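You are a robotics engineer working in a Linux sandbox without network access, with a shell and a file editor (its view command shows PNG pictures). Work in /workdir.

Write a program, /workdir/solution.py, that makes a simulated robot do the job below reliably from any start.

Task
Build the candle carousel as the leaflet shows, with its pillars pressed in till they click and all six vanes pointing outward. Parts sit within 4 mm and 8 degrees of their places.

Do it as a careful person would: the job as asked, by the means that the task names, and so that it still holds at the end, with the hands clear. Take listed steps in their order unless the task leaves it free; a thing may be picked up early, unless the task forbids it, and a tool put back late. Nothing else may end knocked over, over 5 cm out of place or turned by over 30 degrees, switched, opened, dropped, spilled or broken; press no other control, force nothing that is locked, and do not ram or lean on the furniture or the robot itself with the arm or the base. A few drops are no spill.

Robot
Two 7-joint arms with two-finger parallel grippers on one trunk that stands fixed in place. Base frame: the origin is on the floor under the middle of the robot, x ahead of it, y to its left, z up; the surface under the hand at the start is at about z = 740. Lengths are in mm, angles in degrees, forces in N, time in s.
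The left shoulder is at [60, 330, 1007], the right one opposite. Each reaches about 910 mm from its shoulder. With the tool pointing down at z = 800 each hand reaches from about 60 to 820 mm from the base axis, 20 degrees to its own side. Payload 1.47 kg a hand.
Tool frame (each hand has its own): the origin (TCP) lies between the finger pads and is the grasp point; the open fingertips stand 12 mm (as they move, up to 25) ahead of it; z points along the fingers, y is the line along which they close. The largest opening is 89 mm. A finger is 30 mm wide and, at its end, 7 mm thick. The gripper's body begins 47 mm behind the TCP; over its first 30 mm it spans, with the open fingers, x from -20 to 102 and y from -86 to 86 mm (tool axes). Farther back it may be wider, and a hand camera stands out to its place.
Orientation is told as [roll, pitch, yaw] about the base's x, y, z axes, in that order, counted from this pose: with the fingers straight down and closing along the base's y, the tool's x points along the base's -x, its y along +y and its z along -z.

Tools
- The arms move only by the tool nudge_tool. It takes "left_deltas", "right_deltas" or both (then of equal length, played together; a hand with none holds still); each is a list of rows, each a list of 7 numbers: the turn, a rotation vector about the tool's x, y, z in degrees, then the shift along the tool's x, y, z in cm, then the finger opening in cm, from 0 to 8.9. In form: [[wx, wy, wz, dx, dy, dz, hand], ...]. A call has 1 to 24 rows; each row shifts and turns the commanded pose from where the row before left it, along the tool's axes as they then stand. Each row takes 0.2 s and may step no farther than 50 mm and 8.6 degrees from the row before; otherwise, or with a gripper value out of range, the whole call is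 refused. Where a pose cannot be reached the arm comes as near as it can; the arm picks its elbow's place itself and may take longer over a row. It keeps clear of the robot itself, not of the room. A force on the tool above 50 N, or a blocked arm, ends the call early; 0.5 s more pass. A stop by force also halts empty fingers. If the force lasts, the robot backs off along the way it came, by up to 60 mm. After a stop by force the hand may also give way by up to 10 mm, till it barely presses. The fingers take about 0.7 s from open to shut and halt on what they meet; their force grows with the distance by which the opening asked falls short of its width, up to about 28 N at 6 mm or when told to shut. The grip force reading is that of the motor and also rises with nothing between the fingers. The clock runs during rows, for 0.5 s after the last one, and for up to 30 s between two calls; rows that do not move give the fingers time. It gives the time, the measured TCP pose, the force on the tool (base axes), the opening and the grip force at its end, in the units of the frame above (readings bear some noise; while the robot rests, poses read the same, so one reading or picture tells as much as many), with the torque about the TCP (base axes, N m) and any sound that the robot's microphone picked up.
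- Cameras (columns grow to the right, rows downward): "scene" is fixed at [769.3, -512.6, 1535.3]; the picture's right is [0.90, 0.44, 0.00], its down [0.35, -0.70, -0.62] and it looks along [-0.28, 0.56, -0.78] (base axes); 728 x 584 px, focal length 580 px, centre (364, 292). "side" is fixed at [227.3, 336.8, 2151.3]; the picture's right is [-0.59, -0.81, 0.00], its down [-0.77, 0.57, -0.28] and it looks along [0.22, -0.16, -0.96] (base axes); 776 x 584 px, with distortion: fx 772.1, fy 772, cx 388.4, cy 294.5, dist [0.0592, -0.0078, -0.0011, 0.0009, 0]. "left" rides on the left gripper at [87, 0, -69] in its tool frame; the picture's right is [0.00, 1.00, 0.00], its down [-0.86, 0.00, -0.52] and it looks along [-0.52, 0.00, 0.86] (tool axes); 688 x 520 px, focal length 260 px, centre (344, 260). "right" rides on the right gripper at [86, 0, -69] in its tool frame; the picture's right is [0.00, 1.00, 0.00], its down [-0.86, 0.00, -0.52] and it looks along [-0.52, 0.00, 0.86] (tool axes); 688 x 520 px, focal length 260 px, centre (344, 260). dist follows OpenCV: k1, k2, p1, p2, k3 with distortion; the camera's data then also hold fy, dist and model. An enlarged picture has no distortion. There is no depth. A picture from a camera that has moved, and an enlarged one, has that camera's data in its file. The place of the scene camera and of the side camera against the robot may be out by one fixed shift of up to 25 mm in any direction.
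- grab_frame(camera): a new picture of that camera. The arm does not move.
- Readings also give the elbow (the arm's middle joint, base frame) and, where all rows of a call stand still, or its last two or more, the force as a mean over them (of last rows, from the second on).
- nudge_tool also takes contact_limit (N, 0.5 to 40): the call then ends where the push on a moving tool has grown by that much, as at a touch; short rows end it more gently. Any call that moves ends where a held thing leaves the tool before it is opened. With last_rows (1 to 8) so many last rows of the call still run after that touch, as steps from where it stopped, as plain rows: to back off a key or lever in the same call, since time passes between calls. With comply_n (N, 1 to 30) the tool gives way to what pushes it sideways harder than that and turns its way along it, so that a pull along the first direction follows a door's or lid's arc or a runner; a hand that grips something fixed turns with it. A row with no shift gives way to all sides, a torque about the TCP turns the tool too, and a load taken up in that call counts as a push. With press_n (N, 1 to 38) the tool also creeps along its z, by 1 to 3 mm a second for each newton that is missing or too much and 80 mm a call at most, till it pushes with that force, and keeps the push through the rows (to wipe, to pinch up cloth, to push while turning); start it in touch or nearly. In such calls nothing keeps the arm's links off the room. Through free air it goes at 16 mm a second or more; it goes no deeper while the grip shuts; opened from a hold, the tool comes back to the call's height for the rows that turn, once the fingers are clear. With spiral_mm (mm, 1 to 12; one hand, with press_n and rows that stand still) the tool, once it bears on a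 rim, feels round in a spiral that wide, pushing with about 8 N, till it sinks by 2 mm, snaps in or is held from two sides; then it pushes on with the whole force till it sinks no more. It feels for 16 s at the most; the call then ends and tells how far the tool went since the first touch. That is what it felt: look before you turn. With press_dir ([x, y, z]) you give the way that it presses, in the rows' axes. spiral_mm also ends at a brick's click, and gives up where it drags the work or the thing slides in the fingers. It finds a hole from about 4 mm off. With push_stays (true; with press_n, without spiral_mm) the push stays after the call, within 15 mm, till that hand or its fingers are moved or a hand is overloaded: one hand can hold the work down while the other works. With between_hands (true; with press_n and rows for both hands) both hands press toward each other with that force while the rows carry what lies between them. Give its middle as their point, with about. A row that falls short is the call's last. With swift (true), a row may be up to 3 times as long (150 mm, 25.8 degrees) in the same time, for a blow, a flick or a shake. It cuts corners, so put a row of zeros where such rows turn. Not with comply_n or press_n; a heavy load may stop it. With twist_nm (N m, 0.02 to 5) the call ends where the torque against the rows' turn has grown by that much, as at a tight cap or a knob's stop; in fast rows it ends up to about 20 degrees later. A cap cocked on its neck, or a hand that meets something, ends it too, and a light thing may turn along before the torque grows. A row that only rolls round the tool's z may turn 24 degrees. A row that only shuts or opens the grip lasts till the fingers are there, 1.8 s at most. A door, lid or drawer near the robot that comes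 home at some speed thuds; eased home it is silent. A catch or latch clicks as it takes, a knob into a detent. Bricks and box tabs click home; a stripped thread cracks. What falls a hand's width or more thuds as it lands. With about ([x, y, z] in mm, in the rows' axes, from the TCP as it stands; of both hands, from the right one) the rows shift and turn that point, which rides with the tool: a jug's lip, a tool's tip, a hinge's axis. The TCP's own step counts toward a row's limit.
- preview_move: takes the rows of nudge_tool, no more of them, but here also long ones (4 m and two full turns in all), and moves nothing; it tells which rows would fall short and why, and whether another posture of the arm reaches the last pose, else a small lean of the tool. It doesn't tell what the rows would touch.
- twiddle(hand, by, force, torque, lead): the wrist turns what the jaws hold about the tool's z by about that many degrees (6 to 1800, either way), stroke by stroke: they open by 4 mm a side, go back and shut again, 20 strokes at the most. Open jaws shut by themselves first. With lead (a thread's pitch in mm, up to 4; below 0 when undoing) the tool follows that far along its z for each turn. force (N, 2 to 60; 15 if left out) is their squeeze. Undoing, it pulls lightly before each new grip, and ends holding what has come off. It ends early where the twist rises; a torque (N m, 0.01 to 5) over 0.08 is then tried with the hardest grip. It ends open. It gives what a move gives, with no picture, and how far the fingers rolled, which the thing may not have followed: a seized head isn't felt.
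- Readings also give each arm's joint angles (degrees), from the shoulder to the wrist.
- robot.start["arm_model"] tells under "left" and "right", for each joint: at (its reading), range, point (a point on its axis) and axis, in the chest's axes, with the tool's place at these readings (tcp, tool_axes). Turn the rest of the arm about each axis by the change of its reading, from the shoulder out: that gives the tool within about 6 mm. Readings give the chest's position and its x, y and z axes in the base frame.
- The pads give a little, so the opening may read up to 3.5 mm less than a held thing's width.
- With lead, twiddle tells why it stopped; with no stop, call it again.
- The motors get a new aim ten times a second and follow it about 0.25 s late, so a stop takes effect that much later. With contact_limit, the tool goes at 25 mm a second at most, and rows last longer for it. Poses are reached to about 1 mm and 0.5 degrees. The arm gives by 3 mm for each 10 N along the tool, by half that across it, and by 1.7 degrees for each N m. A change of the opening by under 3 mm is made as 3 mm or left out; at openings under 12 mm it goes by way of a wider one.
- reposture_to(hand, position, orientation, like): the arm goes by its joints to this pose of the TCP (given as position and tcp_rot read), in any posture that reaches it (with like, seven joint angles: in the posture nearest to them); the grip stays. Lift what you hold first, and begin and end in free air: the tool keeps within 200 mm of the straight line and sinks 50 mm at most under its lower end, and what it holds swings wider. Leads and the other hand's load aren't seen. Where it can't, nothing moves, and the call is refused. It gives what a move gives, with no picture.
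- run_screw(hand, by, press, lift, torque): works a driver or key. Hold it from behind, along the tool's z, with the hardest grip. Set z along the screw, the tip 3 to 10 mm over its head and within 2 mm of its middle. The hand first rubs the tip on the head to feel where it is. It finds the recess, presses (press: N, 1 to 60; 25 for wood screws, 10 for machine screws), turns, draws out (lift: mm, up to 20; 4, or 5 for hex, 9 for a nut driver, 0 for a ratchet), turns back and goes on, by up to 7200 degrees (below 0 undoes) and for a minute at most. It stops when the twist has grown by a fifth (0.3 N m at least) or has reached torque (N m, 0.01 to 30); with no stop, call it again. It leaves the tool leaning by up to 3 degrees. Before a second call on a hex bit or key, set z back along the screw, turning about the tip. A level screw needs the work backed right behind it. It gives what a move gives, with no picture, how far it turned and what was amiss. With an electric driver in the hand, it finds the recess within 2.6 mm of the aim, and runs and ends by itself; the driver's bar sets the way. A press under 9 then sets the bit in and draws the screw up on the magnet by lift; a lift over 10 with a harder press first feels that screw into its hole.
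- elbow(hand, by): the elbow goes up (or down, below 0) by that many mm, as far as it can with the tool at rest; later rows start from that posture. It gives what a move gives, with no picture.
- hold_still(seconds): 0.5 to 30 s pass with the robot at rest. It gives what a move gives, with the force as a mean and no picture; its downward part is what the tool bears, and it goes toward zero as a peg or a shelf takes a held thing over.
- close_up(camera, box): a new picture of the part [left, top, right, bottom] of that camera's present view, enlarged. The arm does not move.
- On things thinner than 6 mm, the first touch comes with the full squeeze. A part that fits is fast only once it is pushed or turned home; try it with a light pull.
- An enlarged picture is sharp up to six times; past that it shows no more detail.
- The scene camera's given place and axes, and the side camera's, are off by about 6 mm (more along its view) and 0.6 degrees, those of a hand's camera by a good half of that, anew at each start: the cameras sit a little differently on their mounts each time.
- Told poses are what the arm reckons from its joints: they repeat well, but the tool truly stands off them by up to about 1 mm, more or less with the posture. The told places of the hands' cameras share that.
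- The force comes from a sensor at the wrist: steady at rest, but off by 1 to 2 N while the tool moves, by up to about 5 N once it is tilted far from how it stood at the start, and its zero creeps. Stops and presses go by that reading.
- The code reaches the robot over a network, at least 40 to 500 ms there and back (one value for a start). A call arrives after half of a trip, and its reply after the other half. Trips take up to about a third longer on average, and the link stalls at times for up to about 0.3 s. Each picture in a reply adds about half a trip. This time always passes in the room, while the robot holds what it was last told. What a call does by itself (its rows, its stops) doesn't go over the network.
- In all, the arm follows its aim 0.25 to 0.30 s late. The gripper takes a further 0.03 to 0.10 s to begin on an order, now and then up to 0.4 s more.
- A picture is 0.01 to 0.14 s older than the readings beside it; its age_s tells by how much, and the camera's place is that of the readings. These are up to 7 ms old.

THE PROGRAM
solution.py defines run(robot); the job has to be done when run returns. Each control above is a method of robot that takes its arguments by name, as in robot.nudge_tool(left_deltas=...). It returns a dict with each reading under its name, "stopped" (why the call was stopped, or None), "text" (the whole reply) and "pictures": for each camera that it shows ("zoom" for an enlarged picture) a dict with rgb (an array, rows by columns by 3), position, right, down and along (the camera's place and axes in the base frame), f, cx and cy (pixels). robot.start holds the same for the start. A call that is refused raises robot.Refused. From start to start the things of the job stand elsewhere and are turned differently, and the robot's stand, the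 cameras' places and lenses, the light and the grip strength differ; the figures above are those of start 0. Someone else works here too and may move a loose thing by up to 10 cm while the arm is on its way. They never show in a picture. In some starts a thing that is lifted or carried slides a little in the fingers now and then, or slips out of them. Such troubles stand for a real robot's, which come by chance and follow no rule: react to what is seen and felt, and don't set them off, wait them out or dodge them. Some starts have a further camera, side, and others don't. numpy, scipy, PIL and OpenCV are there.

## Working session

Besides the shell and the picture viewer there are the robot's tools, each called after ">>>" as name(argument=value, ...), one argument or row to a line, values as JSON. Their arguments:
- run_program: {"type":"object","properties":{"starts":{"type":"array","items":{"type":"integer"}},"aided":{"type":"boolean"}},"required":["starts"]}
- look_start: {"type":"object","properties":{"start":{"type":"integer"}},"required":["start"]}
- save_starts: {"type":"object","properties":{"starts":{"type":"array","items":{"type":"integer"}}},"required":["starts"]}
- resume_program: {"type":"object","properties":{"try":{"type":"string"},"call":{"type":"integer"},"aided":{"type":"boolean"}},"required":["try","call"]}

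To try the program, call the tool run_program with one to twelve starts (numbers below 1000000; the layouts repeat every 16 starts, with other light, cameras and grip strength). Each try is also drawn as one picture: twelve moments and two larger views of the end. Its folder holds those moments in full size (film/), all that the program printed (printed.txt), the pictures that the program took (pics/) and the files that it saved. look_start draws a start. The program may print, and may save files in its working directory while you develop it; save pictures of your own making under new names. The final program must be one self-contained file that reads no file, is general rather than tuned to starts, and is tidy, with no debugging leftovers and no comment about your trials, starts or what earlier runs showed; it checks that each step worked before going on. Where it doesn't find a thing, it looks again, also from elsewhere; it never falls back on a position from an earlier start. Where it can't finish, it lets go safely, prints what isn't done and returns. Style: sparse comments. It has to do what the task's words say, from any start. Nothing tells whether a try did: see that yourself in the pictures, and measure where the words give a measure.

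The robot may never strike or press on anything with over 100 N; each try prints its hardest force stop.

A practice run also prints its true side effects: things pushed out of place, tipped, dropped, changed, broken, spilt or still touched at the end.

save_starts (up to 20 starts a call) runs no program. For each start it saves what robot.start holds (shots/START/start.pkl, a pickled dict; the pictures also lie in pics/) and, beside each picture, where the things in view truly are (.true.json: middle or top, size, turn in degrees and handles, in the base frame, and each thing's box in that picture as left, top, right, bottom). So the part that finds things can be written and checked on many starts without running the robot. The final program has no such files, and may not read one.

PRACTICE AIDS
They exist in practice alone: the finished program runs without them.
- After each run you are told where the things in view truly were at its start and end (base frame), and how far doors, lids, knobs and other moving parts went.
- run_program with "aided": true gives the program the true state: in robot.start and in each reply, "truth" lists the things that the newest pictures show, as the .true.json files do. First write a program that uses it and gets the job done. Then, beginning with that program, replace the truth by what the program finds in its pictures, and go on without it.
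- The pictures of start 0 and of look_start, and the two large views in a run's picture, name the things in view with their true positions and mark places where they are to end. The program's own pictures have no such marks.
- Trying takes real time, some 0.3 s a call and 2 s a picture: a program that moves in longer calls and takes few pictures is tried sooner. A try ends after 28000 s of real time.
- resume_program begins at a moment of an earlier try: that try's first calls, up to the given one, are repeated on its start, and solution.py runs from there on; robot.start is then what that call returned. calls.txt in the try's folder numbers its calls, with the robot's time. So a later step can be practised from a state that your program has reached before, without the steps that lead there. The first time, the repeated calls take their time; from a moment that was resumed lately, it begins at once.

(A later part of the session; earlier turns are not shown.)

```bash
cd /workdir && cat src/90_job.py
```

```text
# ---------------------------------------------------------------- the job

class Aim:
    """Guesses of how far a held part truly is from where it seems to be, weeded out by where it lands."""

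    def __init__(self, sight):
        self.rng = rng = np.random.default_rng(0)
        self.errors = (rng.normal(size=(5000, 3)) * 0.8 + rng.normal(size=(5000, 1)) * sight) * rng.choice((1, 1, 2.2), (5000, 1))
        self.weights = np.ones(5000)

    def missed(self, offset, sunk):
        off = norm((self.errors + offset)[:, :2], axis=1)
        expected = self.errors[:, 2] + 1.2 * np.maximum(2.8 - off, 0)
        self.weights *= (0.05 + ramp(off, 0.7, 1.6)) * (0.02 + np.exp(-0.5 * ((sunk - expected) / 0.7) ** 2))
        self.errors += self.rng.normal(size=self.errors.shape) * 0.15

    def best(self):
        offsets = grid(*[np.arange(-5, 5.1, 0.5)] * 2, [0])
        return offsets[np.argmax(np.exp(-0.5 * np.sum((offsets[:, None] + self.errors)[..., :2] ** 2, 2)) @ self.weights)]


class Job:
    def __init__(self, robot):
        self.world = World()
        self.arms = [Arm(robot, side, self.world) for side in ("left", "right")]
        self.arms[0].other, self.arms[1].other = self.arms[::-1]
        self.eyes, self.clicked = Eyes(self.arms, self.world), set()

    def free_seats(self, step):
        parent, taken = self.world.all(step.parent)[0], [t.seat[:3, 3] for t in self.world.all(step.shape) if t.parent]
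        return parent, [seat for seat in step.seats if all(norm(seat[:3, 3] - at) > 15 for at in taken)]

    def plan(self, step):
        """The most awkward part goes first, while there is most room; easy parts take the awkward seats."""
        parent, seats = self.free_seats(step)
        parts = [t for t in self.world.all(step.shape) if not t.parent]
        picks = {part: [Costs(arm, part) for arm in self.arms] for part in parts}
        places = [[Costs(arm, parts[0], parent.pose @ seat, step.depth + 14) for arm in self.arms] for seat in seats]
        strains = [min(20, *(costs.values.min() for costs in pair)) for pair in places]
        routes = {}
        for part in parts:
            best = NO_ROUTE
            for seat, pair, strain in zip(seats, places, strains):
                for pick, place in zip(picks[part], pair):
                    route = direct(pick, place, min(best.cost + 0.5 * strain, 25))
                    best = cheapest([best, route._replace(cost=route.cost - 0.5 * strain, seat=seat)])
            routes[part] = best
        for part in sorted(parts, key=lambda t: -routes[t].cost):
            others = [t for t in parts if routes[t].cost < routes[part].cost and norm(t.middle - part.middle) < 55]
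            if others:
                continue
            for i in np.argsort(strains)[:3]:
                for pick, place in zip(picks[part], places[i][::-1]) if routes[part].cost > 13 else ():
                    routes[part] = cheapest([routes[part], handover(pick.usable(30), place, self.world)._replace(seat=seats[i])])
                if routes[part].cost < 20:
                    break
            if routes[part].first:
                return part, routes[part]
        part = min(parts, key=lambda t: routes[t].cost)
        if not routes[part].first:
            raise Setback("no way to grasp a %s" % step.shape.name)
        return part, routes[part]

    def close_on(self, arm, part, grasp):
        """Comes to the part along the fingers and shuts them on it."""
        goal = part.pose @ grasp.tool
        reply = arm.glide(backed(goal, 28), backed(goal, 7), goal, step=(5, 4, 1.2), contact_limit=4.0)
        short = norm(arm.tool[:3, 3] - goal[:3, 3])
        debug("close", bool(reply["stopped"]), short)
        if reply["stopped"] and short > 2.5:
            arm.glide(backed(arm.tool, HOVER - min(short, 30)), step=10)
            raise Setback("the fingers met something on their way to the %s" % part.shape.name)
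        if reply["stopped"]:
            arm.glide(backed(arm.tool, 1.5))
        opening = arm.opening
        arm.fingers(0)
        debug("width", arm.width, arm.force)
        if not -1.5 < arm.width - grasp.width < 3.5:
            arm.fingers(opening)
            arm.glide(backed(arm.tool, HOVER), step=10)
            raise Setback("the fingers did not shut well on the %s" % part.shape.name)
        off = inv(goal) @ arm.tool
        arm.hold = inv(grasp.tool @ pose(turn(Y, rotvec(off[:3, :3])[1]), off[:3, 3] * (1, 0, 1)))
        arm.held, arm.grasp, part.hand = part, grasp, arm

    def let_go(self, arm, back=HOVER):
        part, arm.held = arm.held, None
        if part.hand is arm:
            part.hand = None
        arm.fingers(opening_for(arm.grasp.width, True))
        arm.glide(backed(arm.tool, 16), backed(arm.tool, back), step=(4, 20))

    def pick(self, part, grasp):
        arm, world = grasp.arm, self.world
        arm.other.park()
        arm.opening = float(opening_for(grasp.width))
        arm.travel(backed(part.pose @ grasp.tool, HOVER))
        picture, before = self.eyes.snap(arm, part, border=30), part.pose
        quality = refit([part], [picture], world, (2, 2, 0.5), (1.2, 1.2, 3))
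        debug("pick", part.shape.name, quality, part.pose[:3, 3] - before[:3, 3], rotvec(part.pose[:3, :3] @ before[:3, :3].T))
        if quality < 0.55:
            raise Missing(part, "the %s is no longer where it was" % part.shape.name)
        for board in world.all(BOARD):
            fit([board], [picture], world, (1, 1, 0.1), (0.01, 0.01, 0.2), 2.0, pose(p=part.middle))
        if world.gaps(backed(part.pose @ grasp.tool, APPROACH), arm.opening, world.standing(part)).min() < -1:
            raise Setback("there is less room at the %s than it seemed" % part.shape.name)
        self.close_on(arm, part, grasp)
        arm.glide(shifted(arm.tool, 18 * Z), shifted(arm.tool, 32 * Z), step=(4, 10))

    def pass_on(self, route):
        giver, taker = route.first.arm, route.second.arm
        part = giver.held
        giver.travel(route.meeting @ inv(giver.hold))
        self.eyes.follow_held(giver, self.eyes.snap(giver, part))
        taker.opening = float(opening_for(route.second.width))
        taker.travel(backed(part.pose @ route.second.tool, 110))
        giver.settle()
        taker.glide(backed(part.pose @ route.second.tool, HOVER), step=15)
        try:
            before = part.pose
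            quality = refit([part], [self.eyes.snap(taker, part)], self.world, 1.5, 2.5)
            debug("take", quality, part.pose[:3, 3] - before[:3, 3], rotvec(part.pose[:3, :3] @ before[:3, :3].T))
            if quality < 0.45:
                raise Setback("the %s was not made out in the other hand" % part.shape.name)
            self.close_on(taker, part, route.second)
        except Setback:
            taker.glide(backed(taker.tool, 70), step=15)
            raise
        self.let_go(giver, 110)
        taker.settle()

    def seating(self, arm, step, parent, seats):
        """The cheapest of the seats for the part as it is held, turned about its axis as its shape allows."""
        twists = upright(np.zeros(3), np.arange(0, 360, {VANE: 360, PLATE: 90}.get(step.shape, 7.5)))
        options = (np.array(seats)[:, None] @ twists).reshape(-1, 4, 4)
        tools = parent.pose @ options @ inv(arm.hold)
        middles = apply(parent.pose @ options, step.shape.middle)
        cost = strain_of(arm, tools, middles)
        for some in np.split(np.arange(len(tools)), len(seats)):
            ok = some[np.isfinite(cost[some])]
            if len(ok):
                cost[ok] += crowding_of(arm, tools[ok], opening_for(arm.grasp.width, True), self.world.standing(), step.depth + 14, middles[ok[0]])
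        return Route(cost.min(), seat=options[cost.argmin()])

    def deliver(self, step, planned):
        """Seats the part that a hand holds, by way of the other hand if that is better."""
        parent, seats = self.free_seats(step)
        for passes in range(3):
            arm = next(arm for arm in self.arms if arm.held)
            own = NO_ROUTE if planned is None else self.seating(arm, step, parent, [planned])
            if own.cost > 9:
                own = cheapest([self.seating(arm, step, parent, seats)])
            debug("seating", arm.side, own.cost)
            if own.cost > 9 and passes < 2:
                held = [Grasp(arm, inv(arm.hold), arm.grasp.width, 0.0)]
                other = NO_ROUTE
                for seat in sorted(seats, key=lambda seat: seat is not planned)[:3]:
                    if other.cost > 14:
                        other = cheapest([other, handover(held, Costs(arm.other, arm.held, parent.pose @ seat, step.depth + 14), self.world)._replace(seat=seat)])
                debug("handover", other.cost)
                if other.cost < own.cost:
                    self.pass_on(other)
                    planned = other.seat
                    continue
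            if own.seat is None:
                raise Setback("no way to seat the %s as it is held" % step.shape.name)
            arm.other.park()
            return self.insert(arm, step, parent, own.seat)

    def insert(self, arm, step, parent, seat):
        part, eyes, world = arm.held, self.eyes, self.world

        def tool_at(height, offset=np.zeros(3)):
            at = parent.pose @ seat @ pose(p=height * Z)
            if step.shape in (PLATE, HUB):
                top = apply(world.all(TURNTABLE)[0].pose, 145 * Z)
                offset = offset + (top - at[:3, 3]) * (1, 1, 0) * (height > step.depth / 2 or step.shape is HUB)
            return shifted(at @ inv(arm.hold), offset)

        def look():
            picture = eyes.snap(arm, part, *(world.family(parent) if parent.shape is BASE else [parent]))
            if not eyes.follow_carousel([picture]):
                eyes.find_carousel(arm)
                raise Setback("the base has been moved")
            if not eyes.follow_held(arm, picture):
                raise Setback("the %s was not made out in the hand" % step.shape.name)

        def miss():
            return part.pose[:3, 3] - (tool_at(step.depth) @ arm.hold)[:3, 3]

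        def height():
            return (inv(parent.pose @ seat) @ part.pose)[2, 3]

        sight = unit(apply(tool_at(0), EYE) - (parent.pose @ seat)[:3, 3])
        peek = {PLATE: 65, HUB: 45}.get(step.shape, 0)
        hover = next((t for t in (tool_at(step.depth + 14, -unit(sight * (1, 1, 0)) * peek * share) for share in (1, 0.6, 0.3))
                      if np.isfinite(arm.kin.best(t[None])[0][0])), tool_at(step.depth + 14))
        arm.travel(hover)
        look()
        if max(apart(tool_at(step.depth + 14), arm.tool)) > 5:
            arm.glide(tool_at(step.depth + 14), step=12)
            if not peek:
                look()
        aim, offset, rim = Aim(sight), np.zeros(3), 12.0 if step.shape is PLATE else step.depth
        above = step.depth
        for attempt in range(7):
            arm.glide(tool_at(above + 4, offset), step=4)
            arm.settle()
            way = [tool_at(h, offset) for h in (above + 2.5, above - 4, min(above - 4, rim + 3), -5)]
            reply = arm.glide(*way, step=(1.5, 1, 2.5, 1), contact_limit=3.0)
            above = rim if height() < rim + 8 else step.depth
            landed = miss(), above - height()
            debug("down", attempt, bool(reply["stopped"]), height(), arm.force, offset, landed[0])
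            if 1.5 < height() < above - 1:
                arm.glide(shifted(arm.tool, -(height() + 5) * Z), step=0.7, contact_limit=9.0)
                debug("on", height(), arm.force)
            if height() < 0.4 * rim:
                break
            aim.missed(*landed)
            offset = aim.best()
            arm.glide(shifted(arm.tool, (above + 4 - height()) * Z), step=4)
        else:
            arm.glide(shifted(arm.tool, (step.depth + 14 - height()) * Z), step=5)
            raise Setback("the %s did not go in" % step.shape.name)
        self.let_go(arm)
        part.parent, part.seat = parent, seat
        world.arrange(parent)
        self.check(part, [eyes.snap(arm, part, parent)])

    def check(self, part, pictures):
        """Makes sure that a part sits in its seat."""
        self.eyes.follow_carousel(pictures)
        seat = part.pose
        quality = refit([part], pictures, self.world, (0.6, 0.6, 2.5), (2.5, 2.5, 2.5), seat, 0.6, 4)
        off = inv(seat) @ part.pose
        debug("check", quality, off[:3, 3], rotvec(off[:3, :3]))
        part.pose = seat

    def press(self, part, force):
        """Presses on the top of a part with shut fingers; says whether it clicked."""
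        top = apply(part.pose, part.shape.corners[:, 2].max() * Z)
        tools = tool_pose([[*top, *polar(lean, a)[:2], yaw] for lean in (0, 8, 15) for a in range(0, 360, 45 if lean else 360) for yaw in range(0, 360, 20)])
        tools, options = backed(tools, tip(0)), []
        for arm in self.arms:
            cost = strain_of(arm, tools, top) + (between(tools[:, :3, 2], -Z) / 9) ** 2 + apart(tools, arm.tool)[0] / 200 + apart(tools, arm.tool)[1] / 90
            some = np.argsort(cost)[:25]
            cost = cost[some] + crowding_of(arm, tools[some], 2.0, self.world.standing(part), 25.0, top)
            options.append((cost.min(), arm, tools[some[cost.argmin()]]))
        cost, arm, tool = min(options, key=lambda option: option[0])
        if np.isinf(cost):
            raise Setback("no way to press on the %s" % part.shape.name)
        arm.other.park()
        arm.opening = 0.0
        arm.travel(shifted(tool, 25 * Z))
        if not self.eyes.follow_carousel([self.eyes.snap(arm, *self.world.family(self.eyes.base))]):
            self.eyes.find_carousel(arm)
            raise Setback("the base has been moved")
        tool = shifted(tool, apply(part.pose, part.shape.corners[:, 2].max() * Z) - top)
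        replies = [arm.glide(shifted(tool, 9 * Z), shifted(tool, -7 * Z), step=(4, 1), contact_limit=3.0)]
        debug("touch", bool(replies[0]["stopped"]), arm.tool[2, 3] - tool[2, 3])
        for push in (0.6 * force, force) if replies[0]["stopped"] else ():
            if not any("snap" in str(reply.get("heard")) for reply in replies):
                replies.append(arm.nudge(arm.rows(np.array([arm.tool] * 9)), press_n=push, press_dir=(-arm.tool[2, :3]).tolist()))
                debug("press", push, replies[-1].get("heard"), replies[-1]["stopped"], arm.tool[2, 3] - tool[2, 3], arm.force)
        arm.glide(shifted(arm.tool, 35 * Z), step=8)
        return any("snap" in str(reply.get("heard")) for reply in replies)

    def advance(self, step):
        """Does the next thing that the step still needs; says whether there was any."""
        world = self.world
        if any(arm.held for arm in self.arms):
            self.deliver(step, None)
        elif self.free_seats(step)[1]:
            if self.eyes.lacking(step.shape):
                self.eyes.hunt(step.shape, self.last_seen)
            if all(t.parent for t in world.all(step.shape)):
                raise Setback("a %s was not found" % step.shape.name)
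            part, route = self.plan(step)
            debug("PLAN", step.shape.name, route.first.arm.side, route.cost, route.first.width, coordinates(part.pose @ route.first.tool).round(), bool(route.second))
            self.pick(part, route.first)
            self.deliver(step, route.seat)
        elif step.shape is PILLAR and not self.clicked.issuperset(world.all(PILLAR)):
            pillar = next(t for t in world.all(PILLAR) if t not in self.clicked)
            if not self.press(pillar, 37.0):
                raise Setback("a pillar did not click")
            self.clicked.add(pillar)
        else:
            return False
        return True

    def build(self):
        self.last_seen = None
        self.eyes.survey()
        for step in STEPS:
            setbacks = 0
            while setbacks < 4:
                try:
                    if not self.advance(step):
                        break
                    for arm in self.arms:
                        arm.troubles = []
                except Setback as trouble:
                    print(trouble)
                    setbacks += 1
                    if isinstance(trouble, Missing):
                        self.world.things.remove(trouble.part)
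                        self.last_seen = trouble.part.middle
            else:
                return
        for arm in self.arms:
            arm.park()
```

```bash
cd /workdir && cat src/10_geom.py src/20_parts.py src/40_world.py
```

```text
"""Builds the candle carousel in the leaflet's order with two arms and their hand cameras.

Lengths are in mm and angles in degrees. A pose is a 4 x 4 matrix in the robot's base frame.
"""
from collections import namedtuple
from functools import cache

import cv2
import numpy as np
from scipy.optimize import least_squares
from scipy.spatial import ConvexHull
from scipy.spatial.transform import Rotation

X, Y, Z = np.eye(3)
DOWN = np.diag([-1.0, 1.0, -1.0])
norm = np.linalg.norm


class Setback(Exception):
    """A step did not work; the caller may look again and retry."""


class Missing(Setback):
    """A part is not where it was thought to be."""

    def __init__(self, part, why):
        super().__init__(why)
        self.part = part


# ---------------------------------------------------------------- geometry

def unit(v):
    v = np.asarray(v, float)
    return v / np.maximum(norm(v, axis=-1, keepdims=True), 1e-12)


def turn(axis, degrees):
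    x, y, z = axis
    k = np.array([[0, -z, y], [z, 0, -x], [-y, x, 0.0]])
    a = np.radians(degrees)[..., None, None]
    return np.eye(3) + np.sin(a) * k + (1 - np.cos(a)) * (k @ k)


def spin(rotvec):
    return Rotation.from_rotvec(rotvec, degrees=True).as_matrix()


def rotvec(r):
    return Rotation.from_matrix(r).as_rotvec(degrees=True)


def pose(r=np.eye(3), p=(0, 0, 0)):
    r, p = np.asarray(r, float), np.asarray(p, float)
    t = np.zeros(np.broadcast_shapes(r.shape[:-2], p.shape[:-1]) + (4, 4))
    t[..., :3, :3], t[..., :3, 3], t[..., 3, 3] = r, p, 1
    return t


def upright(p, yaw=0.0):
    return pose(turn(Z, yaw), p)


def inv(t):
    r = np.swapaxes(t[..., :3, :3], -1, -2)
    return pose(r, -(r @ t[..., :3, 3:])[..., 0])


def apply(t, points):
    points = np.asarray(points, float)
    if points.ndim == 1:
        return t[..., :3, :3] @ points + t[..., :3, 3]
    return points @ np.swapaxes(t[..., :3, :3], -1, -2) + t[..., None, :3, 3]


def shifted(t, by):
    return pose(p=by) @ t


def backed(t, by):
    return t @ pose(p=-np.multiply.outer(by, Z))


def polar(radius, degrees, z=0.0):
    a = np.radians(degrees)
    return np.stack(np.broadcast_arrays(radius * np.cos(a), radius * np.sin(a), z), -1)


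def heading(v):
    return np.degrees(np.arctan2(v[..., 1], v[..., 0]))


def between(a, b):
    return np.degrees(np.arccos(np.clip(np.sum(unit(a) * unit(b), -1), -1, 1)))


def angle_about(axis, a, b):
    return np.degrees(np.arctan2(np.sum(np.cross(a, b) * axis, -1),
                                 np.sum(a * b, -1) - np.sum(a * axis, -1) * np.sum(b * axis, -1)))


def swing(a, b):
    """The least rotation that takes direction a to direction b."""
    return spin(unit(np.cross(a, b) + 1e-9 * X) * between(a, b))


def wrapped(degrees, period=360.0):
    return (degrees + period / 2) % period - period / 2


def grid(*axes):
    return np.stack(np.meshgrid(*axes, indexing="ij"), -1).reshape(-1, len(axes)).astype(float)


def resampled(items, count):
    return items[np.linspace(0, len(items) - 1, count).astype(int)]


def thinned(items, most):
    return resampled(items, min(most, len(items)))


def coordinates(t):
    """A tool pose as position, lean from straight down (two numbers) and turn about its own axis."""
    lean = swing(-Z, t[:3, 2])
    return np.r_[t[:3, 3], rotvec(lean)[:2], heading((lean.T @ t[:3, :3] @ DOWN)[:, 0])]


def tool_pose(c):
    c = np.asarray(c, float)
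    return pose(spin(c[..., 3:] * (1, 1, 0)) @ turn(Z, c[..., 5]) @ DOWN, c[..., :3])


def through(points, steps):
    """Tool poses along straight lines through the given coordinates, with a length of step for each line."""
    way = [points[0][None]]
    for a, b, step in zip(points, points[1:], np.broadcast_to(steps, len(points) - 1)):
        d = b - a
        n = int(np.ceil(max(norm(d[:3]) / step, (norm(d[3:5]) + abs(d[5])) / np.clip(step / 3, 3, 8))))
        way.append(np.linspace(a, b, n + 1)[1:])
    return tool_pose(np.concatenate(way if sum(map(len, way)) > 1 else way * 2))


def apart(a, b):
    """The distance and the angle between two poses."""
    cosine = (np.sum(a[..., :3, :3] * b[..., :3, :3], (-1, -2)) - 1) / 2
    return norm(a[..., :3, 3] - b[..., :3, 3], axis=-1), np.degrees(np.arccos(cosine.clip(-1, 1)))
# ---------------------------------------------------------------- the parts, as unions of convex pieces

RED, GREEN, BROWN, WOOD, PALE, WHITE, PAPER, TABLE, ANY = range(9)
TABLE_Z, BOARD_TOP, BASE_TOP, PILLAR_RING, CUP_RING = 740.0, 18.0, 20.0, 66.0, 88.0


class Piece:
    def __init__(self, vertices, colour=ANY):
        self.vertices, self.colour = np.asarray(vertices, float), colour
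        self.hull = ConvexHull(self.vertices)
        self.planes = np.unique(self.hull.equations.round(4), axis=0)
        self.low, self.high = self.vertices.min(0), self.vertices.max(0)

    def outside(self, points):
        return (points @ self.planes[:, :3].T + self.planes[:, 3]).max(-1)

    def hides(self, eye, points):
        at_eye = self.planes[:, :3] @ eye + self.planes[:, 3]
        rate = (points - eye) @ self.planes[:, :3].T
        t = -at_eye / np.where(np.abs(rate) < 1e-9, 1e-9, rate)
        return np.where(rate < 0, t, 0).max(1) < np.where(rate >= 0, t, 1).min(1).clip(max=1)

    def edges(self, spacing):
        """Rows of point, tangent and the normals of the two faces that meet there."""
        rows, normals = [], self.hull.equations[:, :3]
        for i, (face, others) in enumerate(zip(self.hull.simplices, self.hull.neighbors)):
            for k, j in enumerate(others):
                if i < j and normals[i] @ normals[j] < 0.9999:
                    a, b = self.vertices[np.delete(face, k)]
                    n = int(np.ceil(norm(b - a) / spacing))
                    rows += [[a + (b - a) * (s + 0.5) / n, unit(b - a), normals[i], normals[j]] for s in range(n)]
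        return np.array(rows)

    def skin(self, spacing, rng):
        """Rows of point and normal, spread over the surface."""
        corners = self.vertices[self.hull.simplices]
        area = norm(np.cross(corners[:, 1] - corners[:, 0], corners[:, 2] - corners[:, 0]), axis=1) / 2
        faces = rng.choice(len(area), int(area.sum() / spacing ** 2) + 8, p=area / area.sum())
        points = np.einsum("nk,nkj->nj", rng.dirichlet(np.ones(3), len(faces)), corners[faces])
        return np.stack([points, self.hull.equations[faces, :3]], 1)


def lathe(profile, colour=ANY, at=(0, 0, 0), sides=32):
    return Piece(np.concatenate([polar(r, np.arange(sides) * 360 / sides, z) for r, z in profile]) + at, colour)


def block(xs, ys, zs, colour=ANY):
    return Piece(grid(xs, ys, zs), colour)


def hole(centre, radius, square_at=None):
    """Edge rows for the dark mouth of a hole in a face that looks up."""
    if square_at is None:
        a = np.arange(0, 360, 20.0)
        points = polar(radius, a)
    else:
        a = np.repeat(np.arange(4) * 90.0, 4) + square_at
        points = polar(radius, a) + polar(radius, a + 90) * np.tile([-0.66, -0.22, 0.22, 0.66], 4)[:, None]
    up = np.tile(Z, (len(a), 1))
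    return np.stack([points + centre, polar(1, a + 90), up, up], 1)


class Shape:
    """A part. Its z axis points up when it is in place; `order` is its symmetry about z (0: round).

    The first piece is the one to search for. `seats` are poses over a surface that it has besides lying on it.
    """

    def __init__(self, name, pieces, holes=(), order=0, spacing=1.5, seats=(), lies=20.0):
        self.name, self.pieces, self.order = name, pieces, order
        rng = np.random.default_rng(0)
        edges, skin, colours = [], [], []
        for piece in pieces:
            rest = [other for other in pieces if other is not piece]
            e, s = piece.edges(spacing), piece.skin(spacing, rng)
            for other in rest:
                e = e[other.outside(e[:, 0]) > (0.05 if other.colour == piece.colour else -0.05) - (e[:, 1, 2] ** 2 > 0.5) * 0.04]
                s = s[other.outside(s[:, 0]) > 0.05]
            edges.append(e)
            skin.append(s)
            colours += [piece.colour] * len(s)
        self.edges = np.concatenate(edges + list(holes))
        self.mouth = np.arange(len(self.edges)) >= sum(map(len, edges))
        self.edge_colours = np.repeat([piece.colour for piece in pieces] + [ANY], [*map(len, edges), self.mouth.sum()])
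        self.crease = self.mouth | (np.sum(self.edges[:, 2] * self.edges[:, 3], 1) < 0.8)
        mixed = rng.permutation(len(colours))
        mixed = mixed[np.array(colours)[mixed] != ANY]
        self.skin, self.colours = np.concatenate(skin)[mixed], np.array(colours)[mixed]
        self.area, self.holes = len(mixed) * spacing ** 2, np.array([rows[:, 0].mean(0) for rows in holes]).reshape(-1, 3)
        self.key = skin[0][:, 0].mean(0)
        self.corners = np.concatenate([piece.vertices for piece in pieces])
        self.middle = (self.corners.min(0) + self.corners.max(0)) / 2
        self.radius = norm(self.corners - self.middle, axis=1).max()
        points = np.concatenate([self.corners, self.edges[~self.mouth, 0]])
        self.cloud = points[np.unique(points // 1.5, axis=0, return_index=True)[1]]
        _, first, self.cell = np.unique(self.cloud // 7, axis=0, return_index=True, return_inverse=True)
        self.sparse = self.cloud[first]
        self.lying = [rest for rest in self.stable_poses(np.concatenate(skin)[:, 0].mean(0)) if apply(rest, self.middle)[2] < lies]
        self.rests = np.array([*seats, *self.lying])

    def distance(self, points, far):
        """From points to the surface, up to `far` and never overrated."""
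        best = np.full(points.shape[:-1], far, float)
        for piece in self.pieces:
            rough = norm(np.maximum(np.maximum(piece.low - points, points - piece.high), 0), axis=-1)
            close = rough < best
            exact = piece.outside(points[close])
            best[close] = np.minimum(best[close], np.where(exact > 0, np.maximum(exact, rough[close]), exact))
        return best

    def stable_poses(self, centre):
        hull, found = ConvexHull(self.corners), {}
        for face, plane in zip(hull.simplices, hull.equations):
            shares = np.linalg.solve((self.corners[face] - centre).T + 1e-9 * np.eye(3), plane[:3])
            if shares.min() > -0.12 * shares.sum():
                name = tuple(np.round(plane[:3] * 4)) if self.order == 1 else round(between(plane[:3], Z) / 8)
                found[name] = pose(swing(plane[:3], -Z), -plane[3] * Z)
        return list(found.values())


def blade():
    half = [(5.0, 5.0), (61.5, 19.6), (64.2, 19.8), (66.5, 18.7), (67.9, 16.6), (70.4, 6.0), (70.9, 0.0)]
    flat = [(x, side * y, z) for x, y in half for side in (-1, 1) for z in (-1, 1)]
    return Piece(apply(BLADE, flat), PALE)


BLADE = pose(turn(X, 30.0), (0, 0, 11.5))
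PILLAR_ANGLES, CUP_ANGLES = 45.0 + 90 * np.arange(4), 90.0 * np.arange(4)
TOADSTOOL_ANGLES, VANE_ANGLES = 120.0 * np.arange(3), 60.0 * np.arange(6)
SEATED = [np.eye(4)]

BASE = Shape("base", [lathe([(107, -BASE_TOP), (108, 1 - BASE_TOP), (108, -0.8), (107.2, 0)], WOOD, sides=48)]
             + [lathe(profile, ANY, at, 24) for at in polar(CUP_RING, CUP_ANGLES) for profile in ([(16, 0), (16, 2)], [(10.5, 2), (10.5, 16)])],
             [hole(at, 3.95) for at in polar(PILLAR_RING, PILLAR_ANGLES, -1)] + [hole(-Z, 3.0)], 4, 3.0, [pose(p=BASE_TOP * Z)], 0)
TURNTABLE = Shape("turntable", [lathe([(43, 0), (43, 11.5), (42.5, 12)], GREEN), lathe([(7, 12), (7, 61), (4, 66)], WOOD),
                                lathe([(2.5, 66), (2.5, 144.3), (1.8, 145)], sides=16), lathe([(1.8, -16), (2.5, -15.3), (2.5, 0)], sides=16)],
                  [hole(at, 3.9) for at in polar(29, TOADSTOOL_ANGLES, 11)], 3, seats=SEATED, lies=78)
TOADSTOOL = Shape("toadstool", [lathe([(12, 23.8), (12, 28.3), (9.8, 33.3), (5, 38.2)], RED), lathe([(7.5, 0), (5.6, 23.8)], WHITE),
                                lathe([(2.8, -8.7), (3.5, -8), (3.5, 0)], WOOD, sides=16)], spacing=1.0, seats=SEATED, lies=30)
PILLAR = Shape("pillar", [lathe([(5.5, 18), (7.2, 42), (5.3, 87)], BROWN), lathe([(8, 0), (8, 14), (5.5, 18)], BROWN),
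                          lathe([(5.3, 87), (8, 92), (8, 105)], BROWN), lathe([(3.6, 105), (3.6, 115.5), (2.2, 117)], WOOD, sides=16),
                          lathe([(2.8, -12), (3.6, -11), (3.6, 0)], WOOD, sides=16)], seats=SEATED)
PLATE = Shape("top plate", [Piece([turn(Z, a) @ (64, y, z) for a in CUP_ANGLES for y in (-46, 46) for z in (0, 8)], PALE),
                            lathe([(12, 8), (12, 22)], BROWN)],
              [hole(at, 4.3) for at in polar(PILLAR_RING, PILLAR_ANGLES, 8)] + [hole(22 * Z, 3.5)], 4, 2.0, [pose(p=8 * Z)])
CANDLE = Shape("candle", [lathe([(6.2, 0), (6.9, 1), (6.9, 66), (2, 74)], RED), lathe([(0.55, 74), (0.55, 79)], sides=8)],
               seats=[pose(p=-16 * Z)], lies=45)
HUB = Shape("hub", [lathe([(41, 0), (41, 11.5), (40.5, 12)], RED), lathe([(9, 12), (9, 29), (6, 33)], RED)],
            [hole(polar(30, a, 11), 3.8, a) for a in VANE_ANGLES], 6)
VANE = Shape("vane", [blade(), block((-5.9, 5.9), (-5.9, 5.9), (0, 19.9), PALE), block((-3.5, 3.5), (-3.5, 3.5), (-10.7, 0), PALE)],
             order=1, spacing=1.0, seats=SEATED + [pose(turn(X, flip), 1.5 * Z) @ inv(BLADE) for flip in (0, 180)])
BOARD = Shape("board", [block((-140, 140), (-135, 135), (0, BOARD_TOP), WOOD)], (), 2, 4.0, SEATED, 0)
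LEAFLET = Shape("leaflet", [Piece(grid((0, 304), (-215, 215), (-3, 0)) @ turn(Y, -60.0).T, PAPER)], (), 1, 6.0, SEATED, 0)
CLUTTER = Shape("things on a board", [block((-150, 150), (-150, 150), (0, 160), WOOD)], (), 2, 20.0, SEATED, 0)


# ---------------------------------------------------------------- what stands where

def paint(image, points, value):
    cv2.fillConvexPoly(image, cv2.convexHull(np.rint(points).clip(-20000, 20000).astype(np.int32)), value)


class Thing:
    def __init__(self, shape, at):
        self.shape, self.pose = shape, at
        self.parent, self.seat, self.hand, self.quality = None, None, None, 0.0

    @property
    def middle(self):
        return apply(self.pose, self.shape.middle)


def hulls(things):
    return [apply(thing.pose, piece.vertices) for thing in things for piece in thing.shape.pieces]


class World:
    """The table, the wall along its left edge and the things that have been found."""
    FAR = 25.0

    def __init__(self):
        self.things, self.table = [], TABLE_Z
        self.low, self.high = np.array([200.0, -750.0]), np.array([1200.0, 600.0])

    def all(self, *shapes):
        return [t for t in self.things if t.shape in shapes]

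    def standing(self, *without):
        return [t for t in self.things if not t.hand and t not in without]

    def family(self, root):
        """A thing and all that is seated on it."""
        return [root] + [member for child in self.things if child.parent is root for member in self.family(child)]

    def arrange(self, root):
        for thing in self.family(root)[1:]:
            thing.pose = thing.parent.pose @ thing.seat

    def relief(self):
        """A function that gives the height of the table, board, base or plate under points."""
        corner, heights = np.array([0, -1000]), np.full((2000, 1400), self.table, np.float32)
        for slab in self.all(BOARD, BASE) + [plate for plate in self.all(PLATE) if not plate.hand]:
            points = apply(slab.pose, slab.shape.pieces[0].vertices)
            paint(heights, points[:, :2] - corner, float(points[:, 2].max()))
        return lambda points: heights[tuple(np.moveaxis(np.rint(points[..., :2] - corner).clip(0, (1399, 1999)).astype(int), -1, 0)[::-1])]

    def from_wall(self, points):
        return self.high[1] + 10 - points[..., 1]

    def distance(self, points, things, far=FAR):
        flat = points.reshape(-1, 3)
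        best = np.minimum(np.minimum(flat[:, 2] - self.table, self.from_wall(flat)), far)
        for thing in things:
            near = np.flatnonzero(np.sum((flat - thing.middle) ** 2, 1) < (thing.shape.radius + far) ** 2)
            if len(near):
                best[near] = thing.shape.distance(apply(inv(thing.pose), flat[near]), best[near])
        return best.reshape(points.shape[:-1])

    def gaps(self, tools, opening, things, far=FAR):
        """The least gap between the gripper and anything else, for each tool pose."""
        boxes, back = gripper_boxes(opening), inv(tools)
        gap = self.distance(apply(tools, gripper_points(opening)), things, far).min(1)
        for thing in things:
            shape, local = thing.shape, back @ thing.pose
            near = np.flatnonzero(box_distance(boxes, apply(local, shape.middle)) - shape.radius < gap)
            if len(near):
                rough = box_distance(boxes, apply(local[near], shape.sparse))
                gap[near] = np.minimum(gap[near], rough.min(1))
                i, j = np.nonzero((rough < np.minimum(gap[near], 8)[:, None] + 8)[:, shape.cell])
                points = np.einsum("nij,nj->ni", local[near[i], :3, :3], shape.cloud[j]) + local[near[i], :3, 3]
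                np.minimum.at(gap, near[i], box_distance(boxes, points))
        return gap
```

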